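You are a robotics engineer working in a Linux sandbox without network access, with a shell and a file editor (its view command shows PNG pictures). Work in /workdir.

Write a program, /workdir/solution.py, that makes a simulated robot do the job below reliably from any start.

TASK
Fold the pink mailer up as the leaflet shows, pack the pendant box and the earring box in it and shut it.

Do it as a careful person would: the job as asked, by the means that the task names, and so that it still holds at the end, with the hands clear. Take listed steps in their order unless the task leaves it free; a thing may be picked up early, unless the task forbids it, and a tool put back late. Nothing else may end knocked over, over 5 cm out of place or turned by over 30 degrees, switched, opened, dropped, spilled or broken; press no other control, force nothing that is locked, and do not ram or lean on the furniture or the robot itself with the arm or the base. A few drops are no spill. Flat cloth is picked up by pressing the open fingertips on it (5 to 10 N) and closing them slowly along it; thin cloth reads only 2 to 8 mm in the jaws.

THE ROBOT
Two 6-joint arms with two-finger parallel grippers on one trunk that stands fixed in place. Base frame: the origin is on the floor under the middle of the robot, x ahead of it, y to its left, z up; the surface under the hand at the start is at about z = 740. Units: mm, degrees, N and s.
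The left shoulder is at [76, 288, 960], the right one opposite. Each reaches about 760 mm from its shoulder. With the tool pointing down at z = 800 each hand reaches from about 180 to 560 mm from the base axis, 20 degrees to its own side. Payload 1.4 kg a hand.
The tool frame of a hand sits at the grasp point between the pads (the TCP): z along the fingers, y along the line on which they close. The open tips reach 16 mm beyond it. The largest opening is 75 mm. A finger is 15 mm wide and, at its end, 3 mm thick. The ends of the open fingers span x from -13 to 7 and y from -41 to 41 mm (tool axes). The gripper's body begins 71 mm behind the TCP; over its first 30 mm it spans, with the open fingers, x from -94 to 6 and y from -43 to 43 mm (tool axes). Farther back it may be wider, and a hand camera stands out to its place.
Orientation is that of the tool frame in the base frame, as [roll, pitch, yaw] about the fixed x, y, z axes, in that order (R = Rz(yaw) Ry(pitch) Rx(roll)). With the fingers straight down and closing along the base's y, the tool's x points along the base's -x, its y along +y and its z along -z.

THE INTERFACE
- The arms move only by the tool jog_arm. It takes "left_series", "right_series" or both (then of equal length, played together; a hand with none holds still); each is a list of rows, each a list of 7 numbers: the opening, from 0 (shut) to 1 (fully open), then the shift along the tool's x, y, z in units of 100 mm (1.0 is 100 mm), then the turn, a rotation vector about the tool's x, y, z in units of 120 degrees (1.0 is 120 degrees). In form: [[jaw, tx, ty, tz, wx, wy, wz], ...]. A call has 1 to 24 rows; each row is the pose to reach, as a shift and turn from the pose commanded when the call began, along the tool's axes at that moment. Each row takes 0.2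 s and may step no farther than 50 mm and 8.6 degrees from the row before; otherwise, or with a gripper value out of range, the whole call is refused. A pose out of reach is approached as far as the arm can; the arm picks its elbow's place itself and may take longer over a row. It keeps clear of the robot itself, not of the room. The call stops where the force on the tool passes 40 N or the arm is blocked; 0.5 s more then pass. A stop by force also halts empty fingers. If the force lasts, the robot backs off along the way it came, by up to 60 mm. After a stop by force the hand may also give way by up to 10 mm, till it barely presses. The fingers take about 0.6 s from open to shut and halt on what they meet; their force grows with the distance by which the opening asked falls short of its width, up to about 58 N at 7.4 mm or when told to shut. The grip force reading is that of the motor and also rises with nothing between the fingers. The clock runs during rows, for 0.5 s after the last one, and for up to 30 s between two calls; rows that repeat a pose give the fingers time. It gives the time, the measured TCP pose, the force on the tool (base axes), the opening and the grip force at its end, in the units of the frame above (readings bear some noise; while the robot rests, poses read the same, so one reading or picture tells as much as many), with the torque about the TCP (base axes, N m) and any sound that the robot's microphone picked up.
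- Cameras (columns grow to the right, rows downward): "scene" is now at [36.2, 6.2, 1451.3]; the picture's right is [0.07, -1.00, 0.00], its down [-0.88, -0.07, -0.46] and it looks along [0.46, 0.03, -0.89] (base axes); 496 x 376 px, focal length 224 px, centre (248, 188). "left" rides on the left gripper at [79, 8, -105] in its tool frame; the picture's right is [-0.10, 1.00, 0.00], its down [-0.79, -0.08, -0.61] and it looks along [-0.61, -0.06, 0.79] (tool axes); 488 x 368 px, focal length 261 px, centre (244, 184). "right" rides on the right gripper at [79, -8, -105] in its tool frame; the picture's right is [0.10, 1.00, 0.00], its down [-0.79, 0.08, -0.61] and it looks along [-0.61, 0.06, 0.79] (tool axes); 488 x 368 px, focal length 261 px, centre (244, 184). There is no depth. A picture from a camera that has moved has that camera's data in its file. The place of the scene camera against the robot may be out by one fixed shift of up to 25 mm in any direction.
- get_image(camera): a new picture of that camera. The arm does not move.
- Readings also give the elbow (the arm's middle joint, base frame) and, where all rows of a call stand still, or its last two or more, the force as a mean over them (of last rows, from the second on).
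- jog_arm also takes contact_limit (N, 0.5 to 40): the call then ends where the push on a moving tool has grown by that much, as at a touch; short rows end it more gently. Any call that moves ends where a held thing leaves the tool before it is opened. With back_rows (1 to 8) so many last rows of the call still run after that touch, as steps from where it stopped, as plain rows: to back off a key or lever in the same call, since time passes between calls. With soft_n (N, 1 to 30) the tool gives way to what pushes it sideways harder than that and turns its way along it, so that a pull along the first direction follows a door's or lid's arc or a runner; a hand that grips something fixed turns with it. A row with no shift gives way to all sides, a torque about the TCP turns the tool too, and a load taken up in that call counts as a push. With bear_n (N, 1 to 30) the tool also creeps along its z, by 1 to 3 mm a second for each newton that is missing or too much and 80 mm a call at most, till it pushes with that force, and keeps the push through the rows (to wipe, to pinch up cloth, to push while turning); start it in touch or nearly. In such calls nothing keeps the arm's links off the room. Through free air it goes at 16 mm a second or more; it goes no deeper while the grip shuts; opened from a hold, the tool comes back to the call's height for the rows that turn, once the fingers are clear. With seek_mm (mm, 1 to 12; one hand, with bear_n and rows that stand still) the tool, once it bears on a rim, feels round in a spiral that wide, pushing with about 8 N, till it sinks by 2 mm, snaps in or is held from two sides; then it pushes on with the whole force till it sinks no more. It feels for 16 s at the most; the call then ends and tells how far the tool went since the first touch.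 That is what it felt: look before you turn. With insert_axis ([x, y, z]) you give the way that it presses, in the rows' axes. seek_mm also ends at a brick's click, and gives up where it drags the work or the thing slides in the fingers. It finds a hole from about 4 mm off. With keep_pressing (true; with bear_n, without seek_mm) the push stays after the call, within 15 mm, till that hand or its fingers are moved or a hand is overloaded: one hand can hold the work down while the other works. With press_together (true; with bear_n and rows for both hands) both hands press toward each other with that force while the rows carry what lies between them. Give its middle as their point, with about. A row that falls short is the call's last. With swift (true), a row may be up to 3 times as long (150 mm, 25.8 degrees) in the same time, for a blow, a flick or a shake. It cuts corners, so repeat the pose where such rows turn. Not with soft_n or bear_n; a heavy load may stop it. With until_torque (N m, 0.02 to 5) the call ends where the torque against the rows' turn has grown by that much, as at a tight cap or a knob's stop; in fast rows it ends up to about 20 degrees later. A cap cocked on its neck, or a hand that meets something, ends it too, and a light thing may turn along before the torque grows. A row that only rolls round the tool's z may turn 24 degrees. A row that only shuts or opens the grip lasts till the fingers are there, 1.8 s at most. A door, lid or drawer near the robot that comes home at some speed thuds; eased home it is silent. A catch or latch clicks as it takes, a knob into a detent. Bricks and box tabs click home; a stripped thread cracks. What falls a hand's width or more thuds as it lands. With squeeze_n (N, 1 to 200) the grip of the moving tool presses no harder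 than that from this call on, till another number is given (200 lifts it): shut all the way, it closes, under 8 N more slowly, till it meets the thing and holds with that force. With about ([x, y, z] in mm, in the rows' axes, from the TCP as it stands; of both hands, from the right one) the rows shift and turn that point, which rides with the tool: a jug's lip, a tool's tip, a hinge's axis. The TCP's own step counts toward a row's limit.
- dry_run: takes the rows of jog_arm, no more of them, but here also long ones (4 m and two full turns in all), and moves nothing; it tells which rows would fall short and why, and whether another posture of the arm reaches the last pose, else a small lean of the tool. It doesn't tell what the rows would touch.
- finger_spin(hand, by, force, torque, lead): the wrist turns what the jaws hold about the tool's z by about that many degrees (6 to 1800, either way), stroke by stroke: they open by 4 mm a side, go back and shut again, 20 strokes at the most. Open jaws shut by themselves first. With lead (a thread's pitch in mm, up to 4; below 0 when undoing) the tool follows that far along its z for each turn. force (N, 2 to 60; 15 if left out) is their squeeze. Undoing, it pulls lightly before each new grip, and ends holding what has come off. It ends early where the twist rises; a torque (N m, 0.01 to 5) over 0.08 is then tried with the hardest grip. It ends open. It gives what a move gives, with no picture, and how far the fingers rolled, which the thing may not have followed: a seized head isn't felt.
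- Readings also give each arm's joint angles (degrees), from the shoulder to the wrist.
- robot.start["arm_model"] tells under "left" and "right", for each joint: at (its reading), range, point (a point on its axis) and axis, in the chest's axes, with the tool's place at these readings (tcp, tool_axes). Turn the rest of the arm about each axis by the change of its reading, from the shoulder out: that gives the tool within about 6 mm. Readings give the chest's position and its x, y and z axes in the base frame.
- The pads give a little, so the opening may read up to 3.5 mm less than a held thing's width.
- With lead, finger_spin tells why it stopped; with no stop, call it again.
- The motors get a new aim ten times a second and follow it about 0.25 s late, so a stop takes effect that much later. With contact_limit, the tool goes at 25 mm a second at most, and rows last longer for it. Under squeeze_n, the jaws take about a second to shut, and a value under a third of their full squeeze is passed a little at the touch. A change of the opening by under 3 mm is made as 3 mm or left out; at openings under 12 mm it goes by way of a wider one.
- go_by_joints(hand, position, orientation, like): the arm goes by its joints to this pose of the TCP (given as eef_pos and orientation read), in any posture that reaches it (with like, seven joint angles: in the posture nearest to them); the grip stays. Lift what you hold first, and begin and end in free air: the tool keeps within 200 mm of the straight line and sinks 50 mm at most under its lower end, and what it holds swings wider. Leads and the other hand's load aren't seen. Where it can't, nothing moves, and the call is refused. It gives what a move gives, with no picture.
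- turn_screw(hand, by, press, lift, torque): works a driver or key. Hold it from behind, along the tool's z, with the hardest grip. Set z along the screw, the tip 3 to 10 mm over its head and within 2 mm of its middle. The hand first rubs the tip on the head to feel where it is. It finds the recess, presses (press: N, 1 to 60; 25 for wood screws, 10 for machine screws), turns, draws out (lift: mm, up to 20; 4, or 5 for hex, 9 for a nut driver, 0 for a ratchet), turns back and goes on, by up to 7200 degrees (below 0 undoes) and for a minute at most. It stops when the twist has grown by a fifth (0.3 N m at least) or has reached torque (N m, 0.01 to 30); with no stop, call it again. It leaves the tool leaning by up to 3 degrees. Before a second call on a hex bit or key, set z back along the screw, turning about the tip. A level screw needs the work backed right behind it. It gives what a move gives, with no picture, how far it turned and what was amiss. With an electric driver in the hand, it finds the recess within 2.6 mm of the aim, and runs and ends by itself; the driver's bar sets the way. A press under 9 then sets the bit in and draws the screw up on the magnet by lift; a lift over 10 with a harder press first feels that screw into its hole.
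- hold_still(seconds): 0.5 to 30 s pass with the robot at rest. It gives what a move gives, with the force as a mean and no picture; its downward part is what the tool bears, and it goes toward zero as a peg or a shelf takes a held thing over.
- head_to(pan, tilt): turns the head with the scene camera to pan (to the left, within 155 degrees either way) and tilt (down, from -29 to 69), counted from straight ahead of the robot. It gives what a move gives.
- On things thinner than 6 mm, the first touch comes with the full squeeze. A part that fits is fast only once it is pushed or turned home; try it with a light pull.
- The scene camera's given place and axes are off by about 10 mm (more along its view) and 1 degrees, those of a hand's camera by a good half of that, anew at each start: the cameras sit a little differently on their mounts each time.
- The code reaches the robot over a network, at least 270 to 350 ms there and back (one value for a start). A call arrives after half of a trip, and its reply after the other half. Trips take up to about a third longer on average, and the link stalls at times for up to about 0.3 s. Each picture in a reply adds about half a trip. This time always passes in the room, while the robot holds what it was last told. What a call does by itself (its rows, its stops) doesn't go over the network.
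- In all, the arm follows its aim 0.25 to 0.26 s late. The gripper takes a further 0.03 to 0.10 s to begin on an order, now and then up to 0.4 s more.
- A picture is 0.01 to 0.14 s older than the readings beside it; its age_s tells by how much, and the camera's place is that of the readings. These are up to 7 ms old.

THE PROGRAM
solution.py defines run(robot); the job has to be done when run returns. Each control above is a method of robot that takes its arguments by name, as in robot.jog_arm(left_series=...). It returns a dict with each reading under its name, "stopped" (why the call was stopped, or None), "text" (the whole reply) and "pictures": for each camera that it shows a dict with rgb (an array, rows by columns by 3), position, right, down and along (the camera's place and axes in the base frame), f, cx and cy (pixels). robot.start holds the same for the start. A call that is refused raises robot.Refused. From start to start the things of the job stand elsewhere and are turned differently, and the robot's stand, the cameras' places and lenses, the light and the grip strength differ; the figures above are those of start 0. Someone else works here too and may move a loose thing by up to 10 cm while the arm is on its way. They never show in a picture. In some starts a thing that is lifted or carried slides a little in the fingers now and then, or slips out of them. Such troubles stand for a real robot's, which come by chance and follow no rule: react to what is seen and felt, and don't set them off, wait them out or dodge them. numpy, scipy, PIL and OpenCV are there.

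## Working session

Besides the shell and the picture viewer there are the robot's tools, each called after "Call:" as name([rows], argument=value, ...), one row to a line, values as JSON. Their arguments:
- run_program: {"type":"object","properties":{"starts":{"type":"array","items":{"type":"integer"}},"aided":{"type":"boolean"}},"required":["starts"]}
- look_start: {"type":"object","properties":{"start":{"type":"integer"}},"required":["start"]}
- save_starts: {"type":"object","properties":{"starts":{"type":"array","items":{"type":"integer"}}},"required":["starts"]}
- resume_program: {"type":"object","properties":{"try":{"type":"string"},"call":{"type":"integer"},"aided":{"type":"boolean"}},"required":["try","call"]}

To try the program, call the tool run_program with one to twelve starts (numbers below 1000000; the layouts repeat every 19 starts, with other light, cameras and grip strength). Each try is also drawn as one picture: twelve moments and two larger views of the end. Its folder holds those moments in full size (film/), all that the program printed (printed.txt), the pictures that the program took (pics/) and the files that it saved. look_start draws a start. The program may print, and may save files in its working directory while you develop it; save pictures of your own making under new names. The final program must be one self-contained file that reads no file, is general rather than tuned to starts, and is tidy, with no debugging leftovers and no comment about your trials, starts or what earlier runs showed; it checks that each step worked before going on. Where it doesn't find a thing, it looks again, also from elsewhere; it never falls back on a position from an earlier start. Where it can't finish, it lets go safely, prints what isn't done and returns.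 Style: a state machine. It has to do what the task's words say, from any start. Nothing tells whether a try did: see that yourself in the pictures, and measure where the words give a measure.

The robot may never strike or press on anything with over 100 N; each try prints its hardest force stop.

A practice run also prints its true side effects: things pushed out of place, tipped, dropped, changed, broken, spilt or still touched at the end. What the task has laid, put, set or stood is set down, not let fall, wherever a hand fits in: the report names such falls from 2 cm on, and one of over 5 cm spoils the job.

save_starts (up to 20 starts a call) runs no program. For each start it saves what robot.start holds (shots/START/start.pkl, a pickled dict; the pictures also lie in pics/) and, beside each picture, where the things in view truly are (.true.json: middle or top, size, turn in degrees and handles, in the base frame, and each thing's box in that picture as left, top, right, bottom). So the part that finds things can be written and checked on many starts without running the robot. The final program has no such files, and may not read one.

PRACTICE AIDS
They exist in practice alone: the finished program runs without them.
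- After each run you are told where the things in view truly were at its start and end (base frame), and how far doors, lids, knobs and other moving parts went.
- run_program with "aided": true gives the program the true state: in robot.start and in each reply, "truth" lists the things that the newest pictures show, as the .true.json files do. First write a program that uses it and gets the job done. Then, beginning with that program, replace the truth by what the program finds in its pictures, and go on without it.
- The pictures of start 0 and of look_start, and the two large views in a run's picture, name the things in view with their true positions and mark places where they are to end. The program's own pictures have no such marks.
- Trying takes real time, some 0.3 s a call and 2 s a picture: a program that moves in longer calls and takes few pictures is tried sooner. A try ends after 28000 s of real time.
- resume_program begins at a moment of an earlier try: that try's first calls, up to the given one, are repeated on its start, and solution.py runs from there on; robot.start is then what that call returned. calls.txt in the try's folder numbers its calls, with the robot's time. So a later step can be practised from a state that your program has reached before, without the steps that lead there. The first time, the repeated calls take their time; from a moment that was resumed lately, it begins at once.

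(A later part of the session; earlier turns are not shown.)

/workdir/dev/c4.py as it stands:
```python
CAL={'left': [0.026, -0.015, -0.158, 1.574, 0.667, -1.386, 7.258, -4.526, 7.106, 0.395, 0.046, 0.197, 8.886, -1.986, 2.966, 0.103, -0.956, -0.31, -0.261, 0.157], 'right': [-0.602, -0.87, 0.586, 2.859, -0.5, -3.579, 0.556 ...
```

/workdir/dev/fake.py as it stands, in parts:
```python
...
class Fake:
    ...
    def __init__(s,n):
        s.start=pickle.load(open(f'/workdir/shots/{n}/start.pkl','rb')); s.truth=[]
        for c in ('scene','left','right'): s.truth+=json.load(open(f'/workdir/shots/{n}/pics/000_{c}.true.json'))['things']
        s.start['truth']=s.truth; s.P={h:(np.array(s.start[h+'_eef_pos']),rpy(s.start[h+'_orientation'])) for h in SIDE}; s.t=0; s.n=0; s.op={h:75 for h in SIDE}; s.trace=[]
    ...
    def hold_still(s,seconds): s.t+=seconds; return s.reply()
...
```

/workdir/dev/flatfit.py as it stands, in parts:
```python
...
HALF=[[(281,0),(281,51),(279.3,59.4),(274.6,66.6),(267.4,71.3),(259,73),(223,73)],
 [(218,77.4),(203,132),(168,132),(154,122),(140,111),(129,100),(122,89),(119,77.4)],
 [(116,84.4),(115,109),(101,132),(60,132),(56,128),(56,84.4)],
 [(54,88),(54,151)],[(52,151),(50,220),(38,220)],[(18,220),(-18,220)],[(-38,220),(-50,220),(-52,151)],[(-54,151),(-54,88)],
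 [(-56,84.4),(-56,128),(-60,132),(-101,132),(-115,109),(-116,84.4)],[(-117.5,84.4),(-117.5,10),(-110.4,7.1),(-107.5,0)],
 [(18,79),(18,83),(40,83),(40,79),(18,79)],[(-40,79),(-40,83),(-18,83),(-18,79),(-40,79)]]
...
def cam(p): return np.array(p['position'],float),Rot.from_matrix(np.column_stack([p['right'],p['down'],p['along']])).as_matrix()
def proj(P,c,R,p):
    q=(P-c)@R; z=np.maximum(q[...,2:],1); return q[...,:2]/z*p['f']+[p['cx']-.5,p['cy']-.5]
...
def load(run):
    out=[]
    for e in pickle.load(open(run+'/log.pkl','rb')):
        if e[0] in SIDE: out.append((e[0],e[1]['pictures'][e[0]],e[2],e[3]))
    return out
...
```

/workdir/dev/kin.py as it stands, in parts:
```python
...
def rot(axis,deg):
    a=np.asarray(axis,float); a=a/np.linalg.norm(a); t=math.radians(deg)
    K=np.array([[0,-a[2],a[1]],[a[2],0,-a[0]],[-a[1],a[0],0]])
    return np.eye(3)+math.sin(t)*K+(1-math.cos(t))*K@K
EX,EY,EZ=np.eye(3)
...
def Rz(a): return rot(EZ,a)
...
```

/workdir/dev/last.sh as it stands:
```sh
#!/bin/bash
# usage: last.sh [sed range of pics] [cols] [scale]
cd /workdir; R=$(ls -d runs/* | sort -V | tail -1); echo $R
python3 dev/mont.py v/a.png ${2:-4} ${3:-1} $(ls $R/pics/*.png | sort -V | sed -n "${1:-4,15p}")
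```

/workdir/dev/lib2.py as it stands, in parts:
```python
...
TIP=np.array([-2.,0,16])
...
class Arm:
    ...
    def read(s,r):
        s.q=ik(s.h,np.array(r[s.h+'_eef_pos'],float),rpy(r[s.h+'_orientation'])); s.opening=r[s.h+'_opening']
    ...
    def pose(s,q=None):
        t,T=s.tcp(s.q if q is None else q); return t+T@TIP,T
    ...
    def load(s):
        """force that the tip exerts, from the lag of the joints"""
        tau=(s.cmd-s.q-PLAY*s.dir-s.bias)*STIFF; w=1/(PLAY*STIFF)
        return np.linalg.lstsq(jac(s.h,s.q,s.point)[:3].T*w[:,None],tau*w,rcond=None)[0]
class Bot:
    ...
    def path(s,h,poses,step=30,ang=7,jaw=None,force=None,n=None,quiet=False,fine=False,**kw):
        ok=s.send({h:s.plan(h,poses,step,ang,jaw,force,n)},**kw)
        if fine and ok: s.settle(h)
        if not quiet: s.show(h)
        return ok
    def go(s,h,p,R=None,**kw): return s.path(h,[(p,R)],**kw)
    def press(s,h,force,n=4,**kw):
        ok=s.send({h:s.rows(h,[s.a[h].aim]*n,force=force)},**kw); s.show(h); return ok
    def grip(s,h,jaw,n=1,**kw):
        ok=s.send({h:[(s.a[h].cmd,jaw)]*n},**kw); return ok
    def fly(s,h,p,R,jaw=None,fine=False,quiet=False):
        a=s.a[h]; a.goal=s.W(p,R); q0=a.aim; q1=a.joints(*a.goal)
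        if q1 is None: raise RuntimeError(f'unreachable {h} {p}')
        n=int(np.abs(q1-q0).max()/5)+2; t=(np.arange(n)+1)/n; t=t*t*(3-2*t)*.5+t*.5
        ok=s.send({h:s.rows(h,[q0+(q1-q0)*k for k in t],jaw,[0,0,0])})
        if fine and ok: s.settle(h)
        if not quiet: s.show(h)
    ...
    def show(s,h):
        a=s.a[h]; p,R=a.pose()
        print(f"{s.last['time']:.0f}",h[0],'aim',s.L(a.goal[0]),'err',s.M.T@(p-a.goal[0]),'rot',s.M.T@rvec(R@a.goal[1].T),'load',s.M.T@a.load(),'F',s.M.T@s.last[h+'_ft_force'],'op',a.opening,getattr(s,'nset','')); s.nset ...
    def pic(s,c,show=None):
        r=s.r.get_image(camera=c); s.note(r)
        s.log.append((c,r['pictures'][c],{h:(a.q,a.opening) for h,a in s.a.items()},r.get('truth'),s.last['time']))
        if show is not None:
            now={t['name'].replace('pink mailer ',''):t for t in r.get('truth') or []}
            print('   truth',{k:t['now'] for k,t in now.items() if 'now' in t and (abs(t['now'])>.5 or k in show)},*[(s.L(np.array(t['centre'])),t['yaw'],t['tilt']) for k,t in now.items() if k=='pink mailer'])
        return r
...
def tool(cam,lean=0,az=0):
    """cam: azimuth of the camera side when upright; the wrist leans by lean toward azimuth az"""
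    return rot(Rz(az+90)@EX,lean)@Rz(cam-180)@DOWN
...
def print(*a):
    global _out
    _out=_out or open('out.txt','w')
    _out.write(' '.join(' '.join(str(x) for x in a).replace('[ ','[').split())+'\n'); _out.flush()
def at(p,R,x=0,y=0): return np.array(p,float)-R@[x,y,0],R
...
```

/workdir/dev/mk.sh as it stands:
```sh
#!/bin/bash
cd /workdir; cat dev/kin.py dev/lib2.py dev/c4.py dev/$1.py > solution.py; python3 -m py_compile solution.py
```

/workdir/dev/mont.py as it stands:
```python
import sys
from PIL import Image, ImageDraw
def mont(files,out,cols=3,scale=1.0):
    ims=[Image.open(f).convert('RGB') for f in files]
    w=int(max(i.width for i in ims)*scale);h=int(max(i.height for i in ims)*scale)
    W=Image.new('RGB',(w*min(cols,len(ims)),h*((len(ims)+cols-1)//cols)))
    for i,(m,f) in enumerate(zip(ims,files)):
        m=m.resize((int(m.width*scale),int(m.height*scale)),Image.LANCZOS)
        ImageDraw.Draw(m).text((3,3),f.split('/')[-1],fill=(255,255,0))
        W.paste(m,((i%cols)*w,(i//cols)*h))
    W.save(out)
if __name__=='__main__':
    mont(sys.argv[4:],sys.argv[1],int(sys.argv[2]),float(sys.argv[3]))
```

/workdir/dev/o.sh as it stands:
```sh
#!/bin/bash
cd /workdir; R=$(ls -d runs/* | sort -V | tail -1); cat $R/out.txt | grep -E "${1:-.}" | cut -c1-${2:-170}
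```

Call:
run_program(starts=[4], aided=true)

```text
start 4: the program ran to its end; ended at 66 s after 50 calls; force stops 1, the hardest at 40 N; side effects: mailer is still touched; picture: runs/017_start4/film.png
truly, at the start (base frame, mm): pink mailer middle [424.0, -25.0, 741.0], turned -105.0 degrees; pendant box middle [517.0, -282.0, 757.0], turned -56.0 degrees; pink mailer inside top [428.0, -26.0, 743.0], turned -105.0 degrees; earring box middle [430.0, -341.0, 757.0], turned -56.0 degrees; pink mailer left inner wall middle [472.0, 158.0, 741.0], turned to 0.0 degrees (shut 90.0, open 0.0); pink mailer left front ear middle [370.0, 101.0, 741.0], turned to -0.0 degrees (shut 90.0, open 0.0); pink mailer left wall top middle [463.0, 125.0, 741.0], turned to 0.0 degrees (shut 90.0, open 0.0); pink mailer left outer wall middle [454.0, 91.0, 741.0], turned to -0.0 degrees (shut 90.0, open 0.0); order board middle [476.0, -310.0, 744.0], turned -56.0 degrees; pink mailer right inner wall middle [376.0, -208.0, 741.0], turned to 0.0 degrees (shut 90.0, open 0.0); pink mailer right wall top middle [384.0, -175.0, 741.0], turned to 0.0 degrees (shut 90.0, open 0.0); pink mailer front wall middle [341.0, -3.0, 741.0], turned to 0.0 degrees (shut 90.0, open 0.0)
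truly, at the end (base frame, mm): pink mailer middle [432.0, -27.0, 741.0], turned -110.0 degrees; pendant box middle [517.0, -282.0, 757.0], turned -56.0 degrees; pink mailer inside top [436.0, -29.0, 743.0], turned -110.0 degrees; earring box middle [430.0, -341.0, 757.0], turned -56.0 degrees; pink mailer right outer wall middle [391.0, -140.0, 742.0], turned to 0.4 degrees (shut 90.0, open 0.0); pink mailer front wall middle [352.0, 2.0, 742.0], turned to 0.5 degrees (shut 90.0, open 0.0); pink mailer right back ear middle [474.0, -158.0, 742.0], turned to 0.1 degrees (shut 90.0, open 0.0); pink mailer back wall middle [512.0, -57.0, 742.0], turned to 0.1 degrees (shut 90.0, open 0.0); pink mailer right wall top middle [379.0, -173.0, 742.0], turned to -0.1 degrees (shut 90.0, open 0.0); pink mailer right front ear middle [316.0, -100.0, 742.0], turned to 0.0 degrees (shut 90.0, open 0.0); pink mailer left front ear middle [390.0, 104.0, 742.0], turned to 0.0 degrees (shut 90.0, open 0.0); pink mailer right inner wall middle [367.0, -205.0, 742.0], turned to -0.1 degrees (shut 90.0, open 0.0); pink mailer right lid wing middle [557.0, -180.0, 742.0], turned to 0.0 degrees (shut 90.0, open 0.0); pink mailer lid middle [591.0, -86.0, 742.0], turned to -0.1 degrees (shut 90.0, open 0.0); pink mailer left outer wall middle [473.0, 85.0, 742.0], turned to 0.3 degrees (shut 90.0, open 0.0); pink mailer left back ear middle [548.0, 46.0, 742.0], turned to 0.4 degrees (shut 90.0, open 0.0)
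truly, parts that move: pink mailer left inner wall turns from 90 (shut) to 0 (open) degrees: 0 at the start, 0 to 0 on the way, 0 at the end; pink mailer left front ear turns from 90 (shut) to 0 (open) degrees: -0 at the start, -0 to -0 on the way, 0 at the end; pink mailer left wall top turns from 90 (shut) to 0 (open) degrees: 0 at the start, -0.1 to 0 on the way, -0.1 at the end; pink mailer left outer wall turns from 90 (shut) to 0 (open) degrees: -0 at the start, -0 to 0.6 on the way, 0.3 at the end; pink mailer right inner wall turns from 90 (shut) to 0 (open) degrees: 0 at the start, -0.1 to 0 on the way, -0.1 at the end; pink mailer right wall top turns from 90 (shut) to 0 (open) degrees: 0 at the start, -0.1 to 0 on the way, -0.1 at the end; pink mailer front wall turns from 90 (shut) to 0 (open) degrees: 0 at the start, 0 to 1.2 on the way, 0.5 at the end; pink mailer right front ear turns from 90 (shut) to 0 (open) degrees: -0 at the start, -0 to -0 on the way, 0 at the end
```

```bash
cd /workdir && dev/o.sh | sed 's/ rot \[[^]]*\]//; s/ F \[.*//; s/(array.*//'
```

```text
13 r aim [20. -50. 3.] err [0.1 0.4 0.3] load [-0. -0.1 0.1]
14 r aim [20. -50. 3.] err [-2.6 -5.8 -7.1] load [-0.4 -0.6 -25.6]
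16 l aim [-135. 30. 30.] err [-2. 0.8 -0.5] load [0.5 -0. -0.9]
22 l aim [-124. 30. 4.] err [1.1 0.2 0.7] load [0.1 -0.2 -0.5]
24 l aim [-121. 30. 0.] err [-3.7 0.9 -0.4] load [1.1 -0. -6.2]
26 l aim [-119. 30. 0.] err [4.9 0.4 1.5] load [10.8 -0.3 -5.5]
truth {} 
29 l aim [-103.8 30. 41.8] err [27.2 -6.8 14.7] load [-0.3 -0.1 -0.5]
truth {'front wall': 0.6, 'left outer wall': 0.6} 
33 l aim [-135. 30. 30.] err [1.9 -0.3 1.6] load [0.1 -0.1 -1.1]
truth {'front wall': 0.6, 'left outer wall': 0.6} 
39 l aim [-124. 30. 4.] err [-1.8 1.3 -2.6] load [-0. -0.2 0.9]
41 l aim [-121. 30. 0.] err [-5.3 1.5 -0.7] load [1.1 -0. -5.9]
43 l aim [-119. 30. 0.] err [8.4 -0.4 1.4] load [12.2 -0.3 -3.5]
truth {'left outer wall': 0.6} 
STOP stopped in row 3 (right hand): the force on the tool passed its limit at 40 N (the readings are from after the stop); the commanded pose is now the measured one
45 l aim [-107.6 31.7 5.7] err [0. 0. 0.] load [0.3 0.1 -0.7]
truth {'front wall': 1.2} 
48 l aim [-135. 30. 30.] err [2.7 -0.6 -2.6] load [-1. -0. 0.8]
truth {'front wall': 1.1} 
55 l aim [-124. 30. 4.] err [1.2 -0.5 0.3] load [-0.2 -0.1 0.6]
57 l aim [-121. 30. 0.] err [-4.1 -0.9 -0.2] load [1.2 0.3 -5.2]
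59 l aim [-119. 30. 0.] err [54. -18.9 23.5] load [0.9 0.2 -0.1]
truth {} 
62 l aim [-103.8 30. 41.8] err [25.6 -8.6 20.3] load [0.5 0.1 -0.9]
truth {} 
66 l aim [-135. 30. 30.] err [-1. 1. 1.5] load [0.2 0. -0.4]
truth {} 
```

```bash
cd /workdir && cat > dev/e3.py <<'E'
def exp(b):
    X=-78; n='left front ear'
    b.fly(L,[X,150,100],tool(180,12,90),jaw=0,quiet=True)
    b.fly(Rr,[-30,-50,30],tool(180,20,-90),jaw=0,quiet=True)
    b.go(Rr,[-30,-50,3],fine=True,quiet=True); b.press(Rr,[0,0,-20])
    R=tool(180,10,90); N=5
    b.go(L,[X,142,4],R,fine=True)
    b.go(L,[X,139,0],step=2,force=[0,0,-3])
    b.go(L,[X,137,0],step=.5,force=[0,-N,-3]); b.pic(L,[])
    for th in (3,7,12,18,25,32,40):
        t=math.radians(th); k=N*min(1,(45-th)/22); T=min(1,th/12)*1.4
        b.go(L,[X,84.5+52.5*math.cos(t),52.5*math.sin(t)],force=[0,-k*math.cos(t)-T*math.sin(t),T*math.cos(t)-k*math.sin(t)]); b.pic(L,[])
    b.press(L,[0,0,0])
    b.go(L,[X,155,20],step=5); b.pic(L,[])
    if b.T[n]['now']<8: return
    for th,wait in ((45,0),(45,0),(45,10),(60,0),(75,0),(90,0),(90,10),(105,0),(120,0),(135,0),(150,0)):
        t0=math.radians(b.T[n]['now']); R=tool(180,40,90)
        pt=lambda t,r,d:[X,84.5+r*math.cos(t)+d*math.sin(t),max(2,1.5+r*math.sin(t)-d*math.cos(t))]
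        b.go(L,pt(t0,56,12),R,quiet=True)
        b.path(L,[(pt(t,max(38,min(46,46-(t-t0)*40)),3.5),R) for t in np.linspace(t0,math.radians(th),8)],force=[0,0,0],quiet=True); b.pic(L,[])
        if wait: b.r.hold_still(seconds=wait); b.pic(L,[])
        b.path(L,[(pt(t,40,5),R) for t in np.linspace(math.radians(th),max(.3,math.radians(th-70)),10)],quiet=True); b.pic(L,[])
        if wait: b.r.hold_still(seconds=wait); b.pic(L,[])
        print()
E
dev/mk.sh e3; python3 dev/fake.py 2>&1 | tail -3
```

```text
fake ok 26 calls 35 s
```

Call:
run_program(starts=[4], aided=true)

```text
start 4: the program ran to its end; ended at 41 s after 35 calls; force stops 0; side effects: mailer is still touched; picture: runs/018_start4/film.png
truly, at the start (base frame, mm): pink mailer middle [424.0, -25.0, 741.0], turned -105.0 degrees; pendant box middle [517.0, -282.0, 757.0], turned -56.0 degrees; pink mailer inside top [428.0, -26.0, 743.0], turned -105.0 degrees; earring box middle [430.0, -341.0, 757.0], turned -56.0 degrees; pink mailer left inner wall middle [472.0, 158.0, 741.0], turned to 0.0 degrees (shut 90.0, open 0.0); pink mailer left front ear middle [370.0, 101.0, 741.0], turned to -0.0 degrees (shut 90.0, open 0.0); pink mailer left wall top middle [463.0, 125.0, 741.0], turned to 0.0 degrees (shut 90.0, open 0.0); pink mailer left outer wall middle [454.0, 91.0, 741.0], turned to -0.0 degrees (shut 90.0, open 0.0); order board middle [476.0, -310.0, 744.0], turned -56.0 degrees; pink mailer right inner wall middle [376.0, -208.0, 741.0], turned to 0.0 degrees (shut 90.0, open 0.0); pink mailer right wall top middle [384.0, -175.0, 741.0], turned to 0.0 degrees (shut 90.0, open 0.0); pink mailer front wall middle [341.0, -3.0, 741.0], turned to 0.0 degrees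 (shut 90.0, open 0.0)
truly, at the end (base frame, mm): pink mailer middle [424.0, -25.0, 741.0], turned -105.0 degrees; pendant box middle [517.0, -282.0, 757.0], turned -56.0 degrees; pink mailer inside top [428.0, -26.0, 743.0], turned -105.0 degrees; earring box middle [430.0, -341.0, 757.0], turned -56.0 degrees; pink mailer left front ear middle [371.0, 102.0, 744.0], turned to 5.1 degrees (shut 90.0, open 0.0); pink mailer right outer wall middle [394.0, -141.0, 741.0], turned to 0.0 degrees (shut 90.0, open 0.0); pink mailer right front ear middle [315.0, -108.0, 742.0], turned to 0.0 degrees (shut 90.0, open 0.0); pink mailer front wall middle [342.0, -3.0, 741.0], turned to 0.0 degrees (shut 90.0, open 0.0); pink mailer left wall top middle [464.0, 125.0, 742.0], turned to -0.0 degrees (shut 90.0, open 0.0); pink mailer left inner wall middle [472.0, 158.0, 742.0], turned to -0.0 degrees (shut 90.0, open 0.0); pink mailer left outer wall middle [455.0, 91.0, 742.0], turned to 0.0 degrees (shut 90.0, open 0.0); pink mailer right wall top middle [385.0, -174.0, 742.0], turned to -0.0 degrees (shut 90.0, open 0.0); pink mailer right back ear middle [478.0, -151.0, 741.0], turned to 0.0 degrees (shut 90.0, open 0.0); pink mailer back wall middle [507.0, -46.0, 742.0], turned to -0.0 degrees (shut 90.0, open 0.0); pink mailer right inner wall middle [376.0, -208.0, 742.0], turned to -0.0 degrees (shut 90.0, open 0.0); pink mailer left back ear middle [533.0, 59.0, 742.0], turned to 0.0 degrees (shut 90.0, open 0.0)
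truly, parts that move: pink mailer left inner wall turns from 90 (shut) to 0 (open) degrees: 0 at the start, 0 to 0 on the way, -0 at the end; pink mailer left front ear turns from 90 (shut) to 0 (open) degrees: -0 at the start, -0 to 18.7 on the way, 5.1 at the end; pink mailer left wall top turns from 90 (shut) to 0 (open) degrees: 0 at the start, 0 to 0 on the way, -0 at the end; pink mailer left outer wall turns from 90 (shut) to 0 (open) degrees: -0 at the start, -0 to -0 on the way, 0 at the end; pink mailer right inner wall turns from 90 (shut) to 0 (open) degrees: 0 at the start, 0 to 0 on the way, -0 at the end; pink mailer right wall top turns from 90 (shut) to 0 (open) degrees: 0 at the start, 0 to 0 on the way, -0 at the end; pink mailer front wall turns from 90 (shut) to 0 (open) degrees: 0 at the start, 0 to 0 on the way, 0 at the end; pink mailer left back ear turns from 90 (shut) to 0 (open) degrees: 0 at the start, 0 to 0 on the way, 0 at the end
```

```bash
cd /workdir && dev/o.sh | sed 's/ rot \[[^]]*\]//; s/ F \[.*//; s/(array.*//; s/left //g'
```

```text
16 r aim [-30. -50. 3.] err [-0.1 -3.7 -4.5] load [-0.2 -0.2 -21.3]
22 l aim [-78. 142. 4.] err [-1. -0.7 0.2] load [0.1 0.2 0.4]
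24 l aim [-78. 139. 0.] err [-0.5 0.8 0. ] load [-0. -0.1 -2.9]
25 l aim [-78. 137. 0.] err [0.2 -2.9 0.2] load [0.1 -5.1 -2.7]
truth {} 
27 l aim [-78. 136.9 2.7] err [0.5 -2.7 0.7] load [0.2 -5.2 0.1]
truth {'front ear': 3.0} 
28 l aim [-78. 136.6 6.4] err [0.6 -2.7 1.1] load [0.1 -5.3 0.1]
truth {'front ear': 6.9} 
30 l aim [-78. 135.9 10.9] err [0.6 -2.7 0.7] load [-0. -5.3 0.3]
truth {'front ear': 11.7} 
32 l aim [-78. 134.4 16.2] err [0.2 -2.8 1.1] load [0.1 -5.4 -0.4]
truth {'front ear': 18.7} 
33 l aim [-78. 132.1 22.2] err [-1.7 -18.5 2.6] load [0.3 -1.4 1.3]
truth {'front ear': 5.1} 
35 l aim [-78. 129. 27.8] err [ 1.2 -19.6 4. ] load [0.1 0.3 0.5]
truth {'front ear': 5.1} 
36 l aim [-78. 124.7 33.7] err [ 1.1 -10.8 3.4] load [-0. 0.1 -0.4]
truth {'front ear': 5.1} 
38 l aim [-78. 124.7 33.7] err [0.6 -3. 1.9] load [0.2 0.4 0.2]
41 l aim [-78. 155. 20.] err [-0.9 -0.8 -1.7] load [0. 0.3 1.3]
truth {'front ear': 5.1} 
```

```bash
cd /workdir && python3 - <<'E'
s=open('dev/e3.py').read()
s=s.replace("(3,7,12,18,25,32,40)","(3,7,12,18)").replace("""    b.press(L,[0,0,0])
    b.go(L,[X,155,20],step=5); b.pic(L,[])
    if b.T[n]['now']<8: return
""","""    b.go(L,[X,137,6],step=3,force=[0,0,0])
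    b.go(L,[X,155,10],step=5); b.pic(L,[])
    R=tool(180,42,90); w=.3*37.5
    b.go(L,*at([X,145,5],R,y=w),jaw=.3,fine=True)
    b.go(L,*at([X,138,1.5],R,y=w),step=2,force=[0,0,-1]);b.pic(L,[])
    b.go(L,*at([X,122,1.5],R,y=w),step=2,force=[0,-2,-1]);b.pic(L,[])
    b.go(L,*at([X,118,18],R,y=w),step=2,force=[0,0,0]);b.pic(L,[])
    b.go(L,*at([X,150,10],R,y=w),step=4);b.pic(L,[]); b.grip(L,0)
""")
open('dev/e3.py','w').write(s)
E
dev/mk.sh e3; python3 dev/fake.py 2>&1 | tail -3
```

```text
fake ok 67 calls 157 s
```

Call:
run_program(starts=[4], aided=true)

```text
start 4: the program ran to its end; ended at 179 s after 105 calls; force stops 0; side effects: mailer is still touched; mailer left front ear is still touched; picture: runs/019_start4/film.png
truly, at the start (base frame, mm): pink mailer middle [424.0, -25.0, 741.0], turned -105.0 degrees; pendant box middle [517.0, -282.0, 757.0], turned -56.0 degrees; pink mailer inside top [428.0, -26.0, 743.0], turned -105.0 degrees; earring box middle [430.0, -341.0, 757.0], turned -56.0 degrees; pink mailer left inner wall middle [472.0, 158.0, 741.0], turned to 0.0 degrees (shut 90.0, open 0.0); pink mailer left front ear middle [370.0, 101.0, 741.0], turned to -0.0 degrees (shut 90.0, open 0.0); pink mailer left wall top middle [463.0, 125.0, 741.0], turned to 0.0 degrees (shut 90.0, open 0.0); pink mailer left outer wall middle [454.0, 91.0, 741.0], turned to -0.0 degrees (shut 90.0, open 0.0); order board middle [476.0, -310.0, 744.0], turned -56.0 degrees; pink mailer right inner wall middle [376.0, -208.0, 741.0], turned to 0.0 degrees (shut 90.0, open 0.0); pink mailer right wall top middle [384.0, -175.0, 741.0], turned to 0.0 degrees (shut 90.0, open 0.0); pink mailer front wall middle [341.0, -3.0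, 741.0], turned to 0.0 degrees (shut 90.0, open 0.0)
truly, at the end (base frame, mm): pink mailer middle [424.0, -25.0, 741.0], turned -105.0 degrees; pendant box middle [517.0, -282.0, 757.0], turned -56.0 degrees; pink mailer inside top [427.0, -26.0, 743.0], turned -105.0 degrees; earring box middle [430.0, -341.0, 757.0], turned -56.0 degrees; pink mailer left front ear middle [364.0, 82.0, 765.0], turned to 81.3 degrees (shut 90.0, open 0.0); pink mailer right outer wall middle [393.0, -141.0, 742.0], turned to 0.0 degrees (shut 90.0, open 0.0); pink mailer right front ear middle [315.0, -109.0, 742.0], turned to 0.0 degrees (shut 90.0, open 0.0); pink mailer front wall middle [341.0, -4.0, 742.0], turned to 0.1 degrees (shut 90.0, open 0.0); pink mailer left outer wall middle [454.0, 91.0, 742.0], turned to 0.0 degrees (shut 90.0, open 0.0); pink mailer right wall top middle [385.0, -175.0, 742.0], turned to -0.0 degrees (shut 90.0, open 0.0); pink mailer left wall top middle [462.0, 125.0, 742.0], turned to -0.0 degrees (shut 90.0, open 0.0); pink mailer left inner wall middle [471.0, 158.0, 742.0], turned to -0.0 degrees (shut 90.0, open 0.0); pink mailer right back ear middle [478.0, -152.0, 741.0], turned to 0.0 degrees (shut 90.0, open 0.0); pink mailer back wall middle [507.0, -47.0, 742.0], turned to -0.0 degrees (shut 90.0, open 0.0); pink mailer right inner wall middle [376.0, -208.0, 742.0], turned to -0.0 degrees (shut 90.0, open 0.0); pink mailer left back ear middle [532.0, 59.0, 742.0], turned to -0.0 degrees (shut 90.0, open 0.0)
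truly, parts that move: pink mailer left inner wall turns from 90 (shut) to 0 (open) degrees: 0 at the start, 0 to 0 on the way, -0 at the end; pink mailer left front ear turns from 90 (shut) to 0 (open) degrees: -0 at the start, -0 to 147.1 on the way, 81.3 at the end; pink mailer left wall top turns from 90 (shut) to 0 (open) degrees: 0 at the start, 0 to 0 on the way, -0 at the end; pink mailer left outer wall turns from 90 (shut) to 0 (open) degrees: -0 at the start, -0 to -0 on the way, 0 at the end; pink mailer right inner wall turns from 90 (shut) to 0 (open) degrees: 0 at the start, 0 to 0 on the way, -0 at the end; pink mailer right wall top turns from 90 (shut) to 0 (open) degrees: 0 at the start, 0 to 0 on the way, -0 at the end; pink mailer front wall turns from 90 (shut) to 0 (open) degrees: 0 at the start, 0 to 0.8 on the way, 0.1 at the end; pink mailer left back ear turns from 90 (shut) to 0 (open) degrees: 0 at the start, 0 to 0 on the way, -0 at the end
```

```bash
cd /workdir && dev/o.sh | tail -n +12 | sed 's/ rot \[[^]]*\]//; s/ F \[.*//; s/(array.*//; s/left //g; s/truth//' | tr -d '\n' | sed 's/[0-9]* l aim/\n&/g'
```

```text
32 l aim [-78. 134.4 16.2] err [1.2 -2.9 0.8] load [-0. -5.3 -0.4] {'front ear': 18.3} 
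34 l aim [-78. 137. 6.] err [-0.3 0.9 -1. ] load [0.1 -0.2 0.2]
35 l aim [-78. 155. 10.] err [-2.5 -0.7 0.2] load [0.3 0.1 0.4] {'front ear': 5.9} 
41 l aim [-78. 136.6 12.5] err [-0.3 0. 0.1] load [-0.1 -0.1 -0.2]
43 l aim [-78. 129.6 9. ] err [-0.9 4. -0.1] load [0.1 -2. -3. ] {'front ear': 5.8} 
46 l aim [-78. 113.6 9. ] err [0.2 1.1 0.6] load [-0.1 -2.7 -1.5] {'front ear': 14.8} 
49 l aim [-78. 109.6 25.5] err [-1.5 2.9 -5.1] load [-0.2 -0.7 0.1] {'front ear': 26.1, 'front wall': 0.8} 
52 l aim [-78. 141.6 17.5] err [-0.3 -0.1 -1.2] load [0.1 0.4 0.8] {'front ear': 10.2, 'front wall': 0.8}  {'front ear': 36.1}  {'front ear': 16.4}  {'front ear': 38.4}  {'front ear': 19.9}  {'front ear': 38.6}  {'front ear': 38.9}  {'front ear': 20.9}  {'front ear': 20.9}  {'front ear': 53.2}  {'front ear': 25.5}  {'front ear': 69.1}  {'front ear': 34.4}  {'front ear': 84.4}  {'front ear': 42.7}  {'front ear': 84.7}  {'front ear': 85.0}  {'front ear': 49.0}  {'front ear': 49.0}  {'front ear': 101.4}  {'front ear': 54.1}  {'front ear': 114.6}  {'front ear': 60.7}  {'front ear': 129.6}  {'front ear': 68.7}  {'front ear': 147.1}  {'front ear': 81.3} 
```

```bash
cd /workdir && cat > dev/ld.py <<'E'
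from flatfit import *
exec(open('dev/lib2.py').read().split('_out=None')[0]); exec(open('dev/c4.py').read())
st=pickle.load(open('shots/4/start.pkl','rb')); a=Arm('left',st); a.x=np.array(CAL['left']); a.x[14]-=1.2
M=Rz(-15); C=np.array([424,-25,740.])
for e in pickle.load(open('runs/019_start4/log.pkl','rb')):
    if e[0]=='jog': a.q,a.cmd,a.aim,a.dir,a.bias,_=e[1]['left']
    elif e[0]=='left':
        th=[t['now'] for t in e[3] if t['name'].endswith('left front ear')][0]; p=M.T@(a.pose()[0]-C); F=M.T@a.load()
        if e[4]>50: print(round(e[4]),th,p,F,'M %.3f'%(((p[1]-84.5)*F[2]-(p[2]-1.5)*F[1])/1000))
E
python3 dev/ld.py; dev/last.sh '12p;22p;24p;30p;34p;36p;38p;39p' 4 .8
```

```text
52 10.2 [-78.3 141.6  16.3] [0.1 0.4 0.8] M 0.039
57 36.1 [-78.8 123.   23.1] [ 0.4 -2.8 -0.6] M 0.039
60 16.4 [-77.8 130.7   5.9] [ 0.8 -1.9 -0.1] M 0.005
64 38.4 [-78.9 121.5  23.6] [ 0.2 -2.6 -1. ] M 0.019
68 19.9 [-77.  128.6   7.1] [ 0.4 -1.2  0.3] M 0.020
72 38.6 [-77.5 120.9  23.5] [ 0.  -2.4 -1.2] M 0.011
72 38.9 [-77.5 120.9  23.5] [ 0.  -2.4 -1.2] M 0.011
86 20.9 [-76.3 128.7   6.7] [ 0.4 -1.4 -0.2] M -0.003
86 20.9 [-76.3 128.7   6.7] [ 0.4 -1.4 -0.2] M -0.003
102 53.2 [-78.6 110.9  30.2] [ 0.2 -1.6 -0.9] M 0.023
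105 25.5 [-77.2 125.8   7.2] [ 0.3 -0.4  0.2] M 0.010
109 69.1 [-77.4 100.   35.7] [ 0.  -0.7 -0.2] M 0.021
112 34.4 [-77.1 125.1   7.5] [ 0.4 -0.2  0.1] M 0.007
116 84.4 [-77.9  90.   37.9] [-0.1 -0.7 -0.3] M 0.022
120 42.7 [-74.3 123.5  10.3] [-0.1  0.3  0.5] M 0.018
124 84.7 [-78.1  90.1  38.9] [ 0.1 -0.9 -0.6] M 0.030
124 85.0 [-78.1  90.1  38.9] [ 0.1 -0.9 -0.6] M 0.030
138 49.0 [-78.1 125.5   8.8] [ 0.4 -0.7 -0.4] M -0.010
138 49.0 [-78.1 125.5   8.8] [ 0.4 -0.7 -0.4] M -0.010
154 101.4 [-78.6  79.1  38. ] [-0.1 -0.3 -0.2] M 0.013
157 54.1 [-76.6 121.2  19.8] [-0.  -0.3 -0.1] M 0.004
161 114.6 [-79.8  70.9  34.6] [-0.  -0.9 -0.7] M 0.038
164 60.7 [-76.9 114.7  27.8] [ 0.3 -0.1  0.3] M 0.012
168 129.6 [-80.3  62.9  29.1] [ 0.3 -0.8 -0.1] M 0.024
172 68.7 [-78.2 105.7  34.9] [0.2 0.4 0.7] M 0.004
175 147.1 [-79.   53.9  22.7] [ 0.2 -0.3 -0.3] M 0.018
179 81.3 [-78.1  94.9  39.6] [0.2 0.7 0.7] M -0.018
runs/019_start4
```

View /workdir/v/a.png

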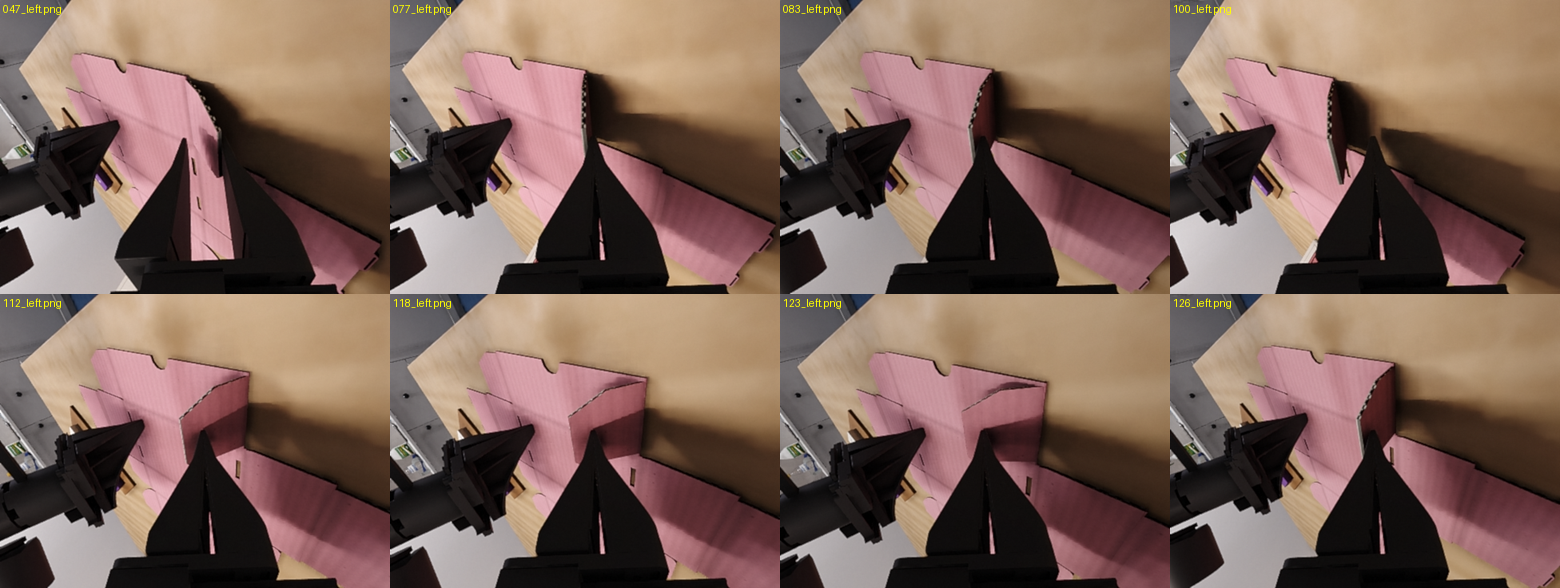

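```bash
cd /workdir && cat dev/top.py; cat > dev/top2.py <<'E'
from flatfit import *
import json
ims=[]
for n in range(19):
    st=pickle.load(open(f'shots/{n}/start.pkl','rb')); p=st['pictures']['scene']; c,R=cam(p)
    X,Y=np.meshgrid(np.arange(1000,100,-3.),np.arange(600,-570,-3.),indexing='ij')
    u=proj(np.stack([X,Y,X*0+740],-1),c,R,p).astype('f4'); im=cv2.remap(p['rgb'],u[...,0],u[...,1],cv2.INTER_LINEAR)
    T={t['name']:t for k in ('scene','left','right') for t in json.load(open(f'shots/{n}/pics/000_{k}.true.json'))['things']}
    px=lambda P:np.round(np.c_[(600-P[:,1])/3,(1000-P[:,0])/3]).astype(int)
    m=T['pink mailer']; M=Rz(m['yaw']+90)[:2,:2]; H=np.array([q for c_ in HALF[:8] for q in c_]); H=np.r_[H,H[::-1]*[1,-1]]
    cv2.polylines(im,[px(H@M.T+m['centre'][:2])],True,(255,0,255))
    o=T.get('order board')
    if o: cv2.polylines(im,[px(np.array([[55,105],[55,-105],[-55,-105],[-55,105]])@Rz(o['yaw'])[:2,:2].T+o['centre'][:2])],True,(0,255,0))
    for g in (200,400,600,800): cv2.line(im,(0,(1000-g)//3),(8,(1000-g)//3),(255,255,0))
    cv2.drawMarker(im,(200,200),(255,255,0),0,8); cv2.putText(im,str(n),(10,20),0,.7,(255,255,0),2); ims.append(im)
ims.append(im*0)
cv2.imwrite('v/a.png',np.vstack([np.hstack(ims[i:i+5]) for i in range(0,20,5)])[...,::-1])
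E
python3 dev/top2.py
```

```text
import pickle,numpy as np,cv2
def top(p,z=741,res=3.,x=(100,1000),y=(-600,750)):
    X,Y=np.meshgrid(np.arange(x[1],x[0],-res),np.arange(y[1],y[0],-res),indexing='ij')
    P=np.stack([X,Y,np.full_like(X,z)],-1)-p['position']
    d=P@p['along']; u=p['cx']+p['f']*(P@p['right'])/d-.5; v=p['cy']+p['f']*(P@p['down'])/d-.5
    return cv2.remap(p['rgb'],u.astype('f4'),v.astype('f4'),cv2.INTER_LINEAR)
if __name__=='__main__':
    T=[]
    for s in range(20):
        p=pickle.load(open(f'shots/{s%19}/start.pkl','rb'))['pictures']['scene']
        im=top(p,res=3.5).copy()
        f=lambda x,y:(int((750-y)/3.5),int((1000-x)/3.5))
        for sg in (1,-1): cv2.circle(im,f(60,300*sg),int(540/3.5),(0,255,255),1)
        cv2.line(im,f(175,430),f(175,-430),(255,0,0),1)
        cv2.putText(im,str(s),(3,15),0,.5,(255,255,0),2)
        T.append(im)
    cv2.imwrite('v/a.png',np.vstack([np.hstack(T[i:i+5]) for i in range(0,20,5)])[...,::-1])
```

View /workdir/v/a.png

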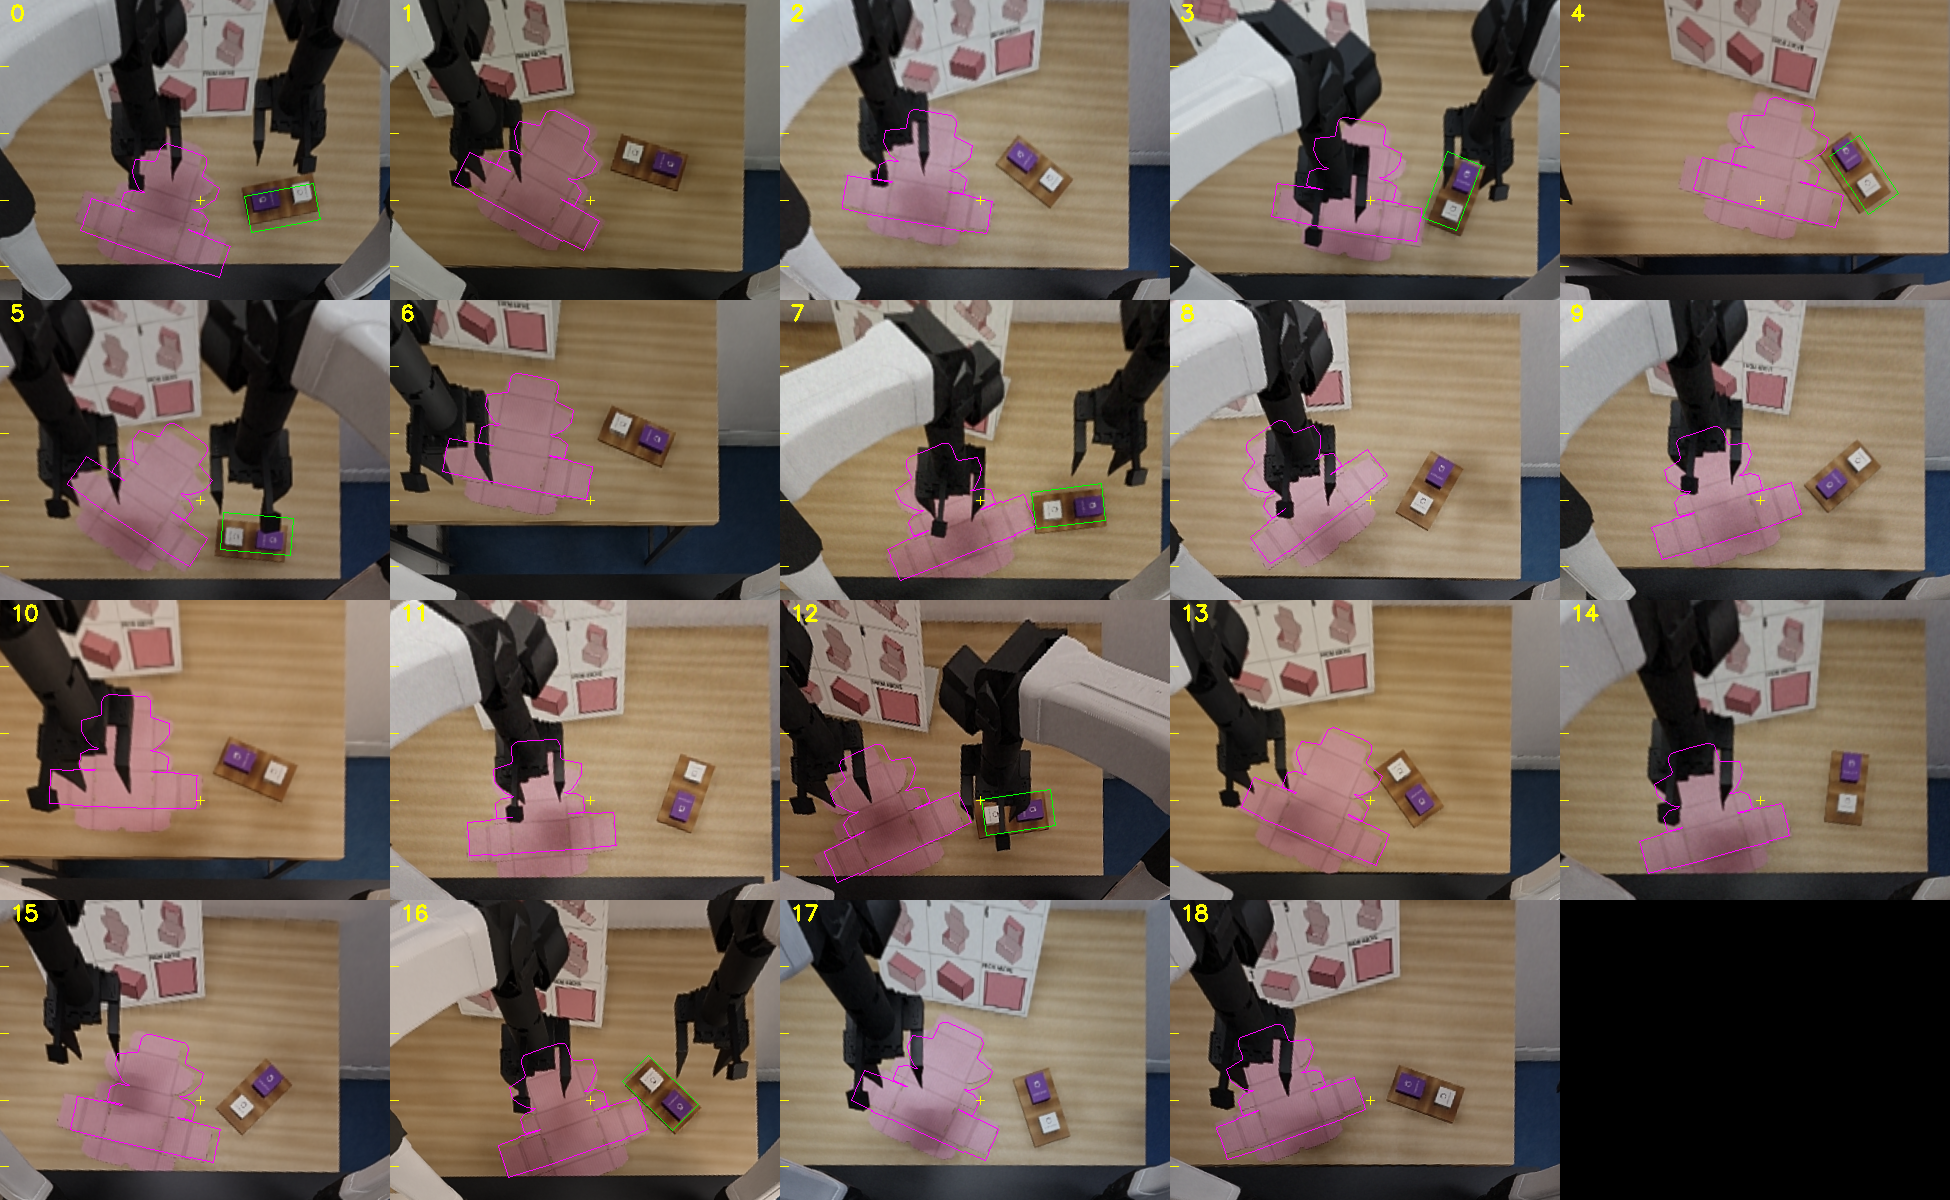

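```bash
cd /workdir && cat > dev/e4.py <<'E'
def hook(b,h,E,az,Lp,cam,P,N,ths,tilt=0,push=.25,name=None):
    a=b.a[h]; d=Rz(az)@EX; ax=Rz(az+90)@EX
    R0=rot(ax,2.5)@rot(d,tilt)@tool(cam); sg=np.sign(R0[:,1]@d); w=36.
    A=np.array([*E,3.])+d*(2.5-2*w); a.point=TIP+[0,-sg*w,0]
    pose=lambda psi,z=0,w=w:at(A+EZ*z,rot(ax,-psi)@R0,y=-sg*w)
    b.fly(h,*pose(0,40),jaw=2*w/75,quiet=True); b.go(h,*pose(0,3),fine=True,quiet=True)
    b.go(h,*pose(-1,0),force=[0,0,-P],n=4,quiet=True); b.go(h,*pose(-1,0),force=[0,0,-P],n=2)
    b.grip(h,0,squeeze_n=N); b.show(h); w2=a.opening/2
    for th in ths:
        t=math.radians(th); g=2*w2-Lp; psi=math.degrees(math.atan2(Lp*math.sin(t),g+Lp*math.cos(t)))
        b.go(h,*pose(psi+1,0,w2),force=np.array([0,0,-P])-d*P*push,ang=2,quiet=True); b.pic(h); print('  ',th,b.T[name]['now'],'op',a.opening,'grip',b.last[h+'_finger_force'])
        if a.opening<55: break
    if a.opening>55: b.go(h,*pose(psi*.3,0,w2),force=[0,0,-P],ang=3,quiet=True)
    b.grip(h,1,squeeze_n=200); b.press(h,[0,0,0]); b.go(h,*pose(0,40),quiet=True); b.pic(h,[]); a.point=TIP
def exp(b):
    X=-78; n='left front ear'
    b.fly(Rr,[-30,-250,150],tool(180,20,-90),jaw=0,quiet=True)
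    hook(b,L,(-117.2,40),180,63.2,90,24,10,(5,10,14,18,22,26),name='front wall')
    hook(b,L,(X,135),90,50.5,180,14,5,(8,14,20,26,32),name=n)
    hook(b,L,(180,131.3),90,54,180,16,7,(8,14,20,26,32),tilt=-15,name='left lid wing')
    b.fly(L,[X,170,80],tool(180,12,90),jaw=0,quiet=True)
    b.fly(Rr,[-30,-60,30],tool(180,25,-90),jaw=0,quiet=True)
    b.go(Rr,[-30,-60,3],fine=True,quiet=True); b.press(Rr,[0,0,-15])
    R=tool(180,42,90); w=.3*37.5
    b.go(L,*at([X,145,5],R,y=w),jaw=.3,fine=True)
    b.go(L,*at([X,138,1.5],R,y=w),step=2,force=[0,0,-1])
    b.go(L,*at([X,118,1.5],R,y=w),step=2,force=[0,-2,-1]);b.pic(L,[])
    b.go(L,*at([X,112,25],R,y=w),step=3,force=[0,0,0]);b.pic(L,[])
    b.go(L,*at([X,150,10],R,y=w),step=4,quiet=True);b.pic(L,[]); b.grip(L,0)
    pt=lambda t,r,d:[X,84.5+r*math.cos(t)+d*math.sin(t),max(2,1.5+r*math.sin(t)-d*math.cos(t))]
    for th,wait in ((160,0),(170,0),(180,0),(180,8)):
        t0=math.radians(b.T[n]['now']); R=tool(180,40,90)
        b.go(L,pt(t0,56,12),R,quiet=True)
        b.path(L,[(pt(t,max(38,min(46,46-(t-t0)*40)),3.5),tool(180,min(40,100-t*28),90)) for t in np.linspace(t0,math.radians(th),14)],force=[0,0,0],quiet=True); b.pic(L,[])
        if wait: b.press(L,[0,0,-5]); b.r.hold_still(seconds=wait); b.pic(L,[]); b.press(L,[0,0,0])
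        b.path(L,[(pt(t,40,6),tool(180,min(40,100-t*28),90)) for t in np.linspace(math.radians(th),1.1,12)],quiet=True); b.pic(L,[])
    b.go(L,[X,110,70],quiet=True); b.go(L,[X,60,70],tool(180,0,0),quiet=True); b.go(L,[X,60,35],quiet=True)
    for th in (75,60,40,20,3):
        b.path(L,[(pt(t,38,-4),None) for t in np.linspace(2,math.radians(th),10)],quiet=True); b.pic(L,[])
        b.path(L,[(pt(t,38,-4),None) for t in np.linspace(math.radians(th),2,10)],quiet=True); b.pic(L,[])
E
dev/mk.sh e4; python3 dev/fake.py 2>&1 | tail -3
```

```text
    if q is None or (q<LO+1).any() or (q>HI-1).any(): raise RuntimeError(f'unreachable {h} {q}')
                                                      ^^^^^^^^^^^^^^^^^^^^^^^^^^^^^^^^^^^^^^^^^^
RuntimeError: unreachable left [ 41.5  78.5  34.5  91.5  76.4 -64.9]
```

```bash
cd /workdir && python3 dev/fake.py 2>&1 | grep -A1 'in exp'; sed -i 's/hook(b,L,(-117.2,40),180,63.2,90,24,10,(5,10,14,18,22,26),name/hook(b,L,(-117.2,55),180,63.2,90,24,10,(5,10,14,18,22,26),tilt=-15,name/' dev/e4.py; dev/mk.sh e4; python3 dev/fake.py 2>&1 | grep -A1 -E 'in exp|Error|ok'
```

```text
  File "/workdir/solution.py", line 227, in exp
    hook(b,L,(-117.2,40),180,63.2,90,24,10,(5,10,14,18,22,26),name='front wall')
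    os.chdir('/tmp'); f=Fake(int(sys.argv[1]) if len(sys.argv)>1 else 4); runpy.run_path('/workdir/solution.py')['run'](f); print('fake ok',f.n,'calls',round(f.t),'s')
                                                                          ~~~~~~~~~~~~~~~~~~~~~~~~~~~~~~~~~~~~~~~~~~~~~^^^
--
  File "/workdir/solution.py", line 227, in exp
    hook(b,L,(-117.2,55),180,63.2,90,24,10,(5,10,14,18,22,26),tilt=-15,name='front wall')
    ~~~~^^^^^^^^^^^^^^^^^^^^^^^^^^^^^^^^^^^^^^^^^^^^^^^^^^^^^^^^^^^^^^^^^^^^^^^^^^^^^^^^^
  File "/workdir/solution.py", line 220, in hook
    b.go(h,*pose(psi+1,0,w2),force=np.array([0,0,-P])-d*P*push,ang=2,quiet=True); b.pic(h); print('  ',th,b.T[name]['now'],'op',a.opening,'grip',b.last[h+'_finger_force'])
--
    ok=s.send({h:s.plan(h,poses,step,ang,jaw,force,n)},**kw)
                 ~~~~~~^^^^^^^^^^^^^^^^^^^^^^^^^^^^^^
--
    if q is None or (q<LO+1).any() or (q>HI-1).any(): raise RuntimeError(f'unreachable {h} {q}')
                                                      ^^^^^^^^^^^^^^^^^^^^^^^^^^^^^^^^^^^^^^^^^^
RuntimeError: unreachable left [ 46.1  76.   41.5  88.   90.5 -60. ]
```

```bash
cd /workdir && python3 - <<'E'
s=open('dev/e4.py').read()
s=s.replace("""    b.fly(Rr,[-30,-250,150],tool(180,20,-90),jaw=0,quiet=True)
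    hook(b,L,(-117.2,55),180,63.2,90,24,10,(5,10,14,18,22,26),tilt=-15,name='front wall')
""","""    b.fly(L,[-30,250,150],tool(180,20,90),jaw=0,quiet=True)
    hook(b,Rr,(-117.2,-40),180,63.2,270,24,10,(5,10,14,18,22,26),name='front wall')
    b.fly(Rr,[-30,-250,150],tool(180,20,-90),jaw=0,quiet=True)
""")
open('dev/e4.py','w').write(s)
E
dev/mk.sh e4; python3 dev/fake.py 2>&1 | grep -A1 -E 'in exp$|Error:|fake ok '
```

```text
  File "/workdir/solution.py", line 227, in exp
    hook(b,Rr,(-117.2,-40),180,63.2,270,24,10,(5,10,14,18,22,26),name='front wall')
--
RuntimeError: unreachable right [ 33.2  78.2  42.1  88.7  60.3 -47.6]
```

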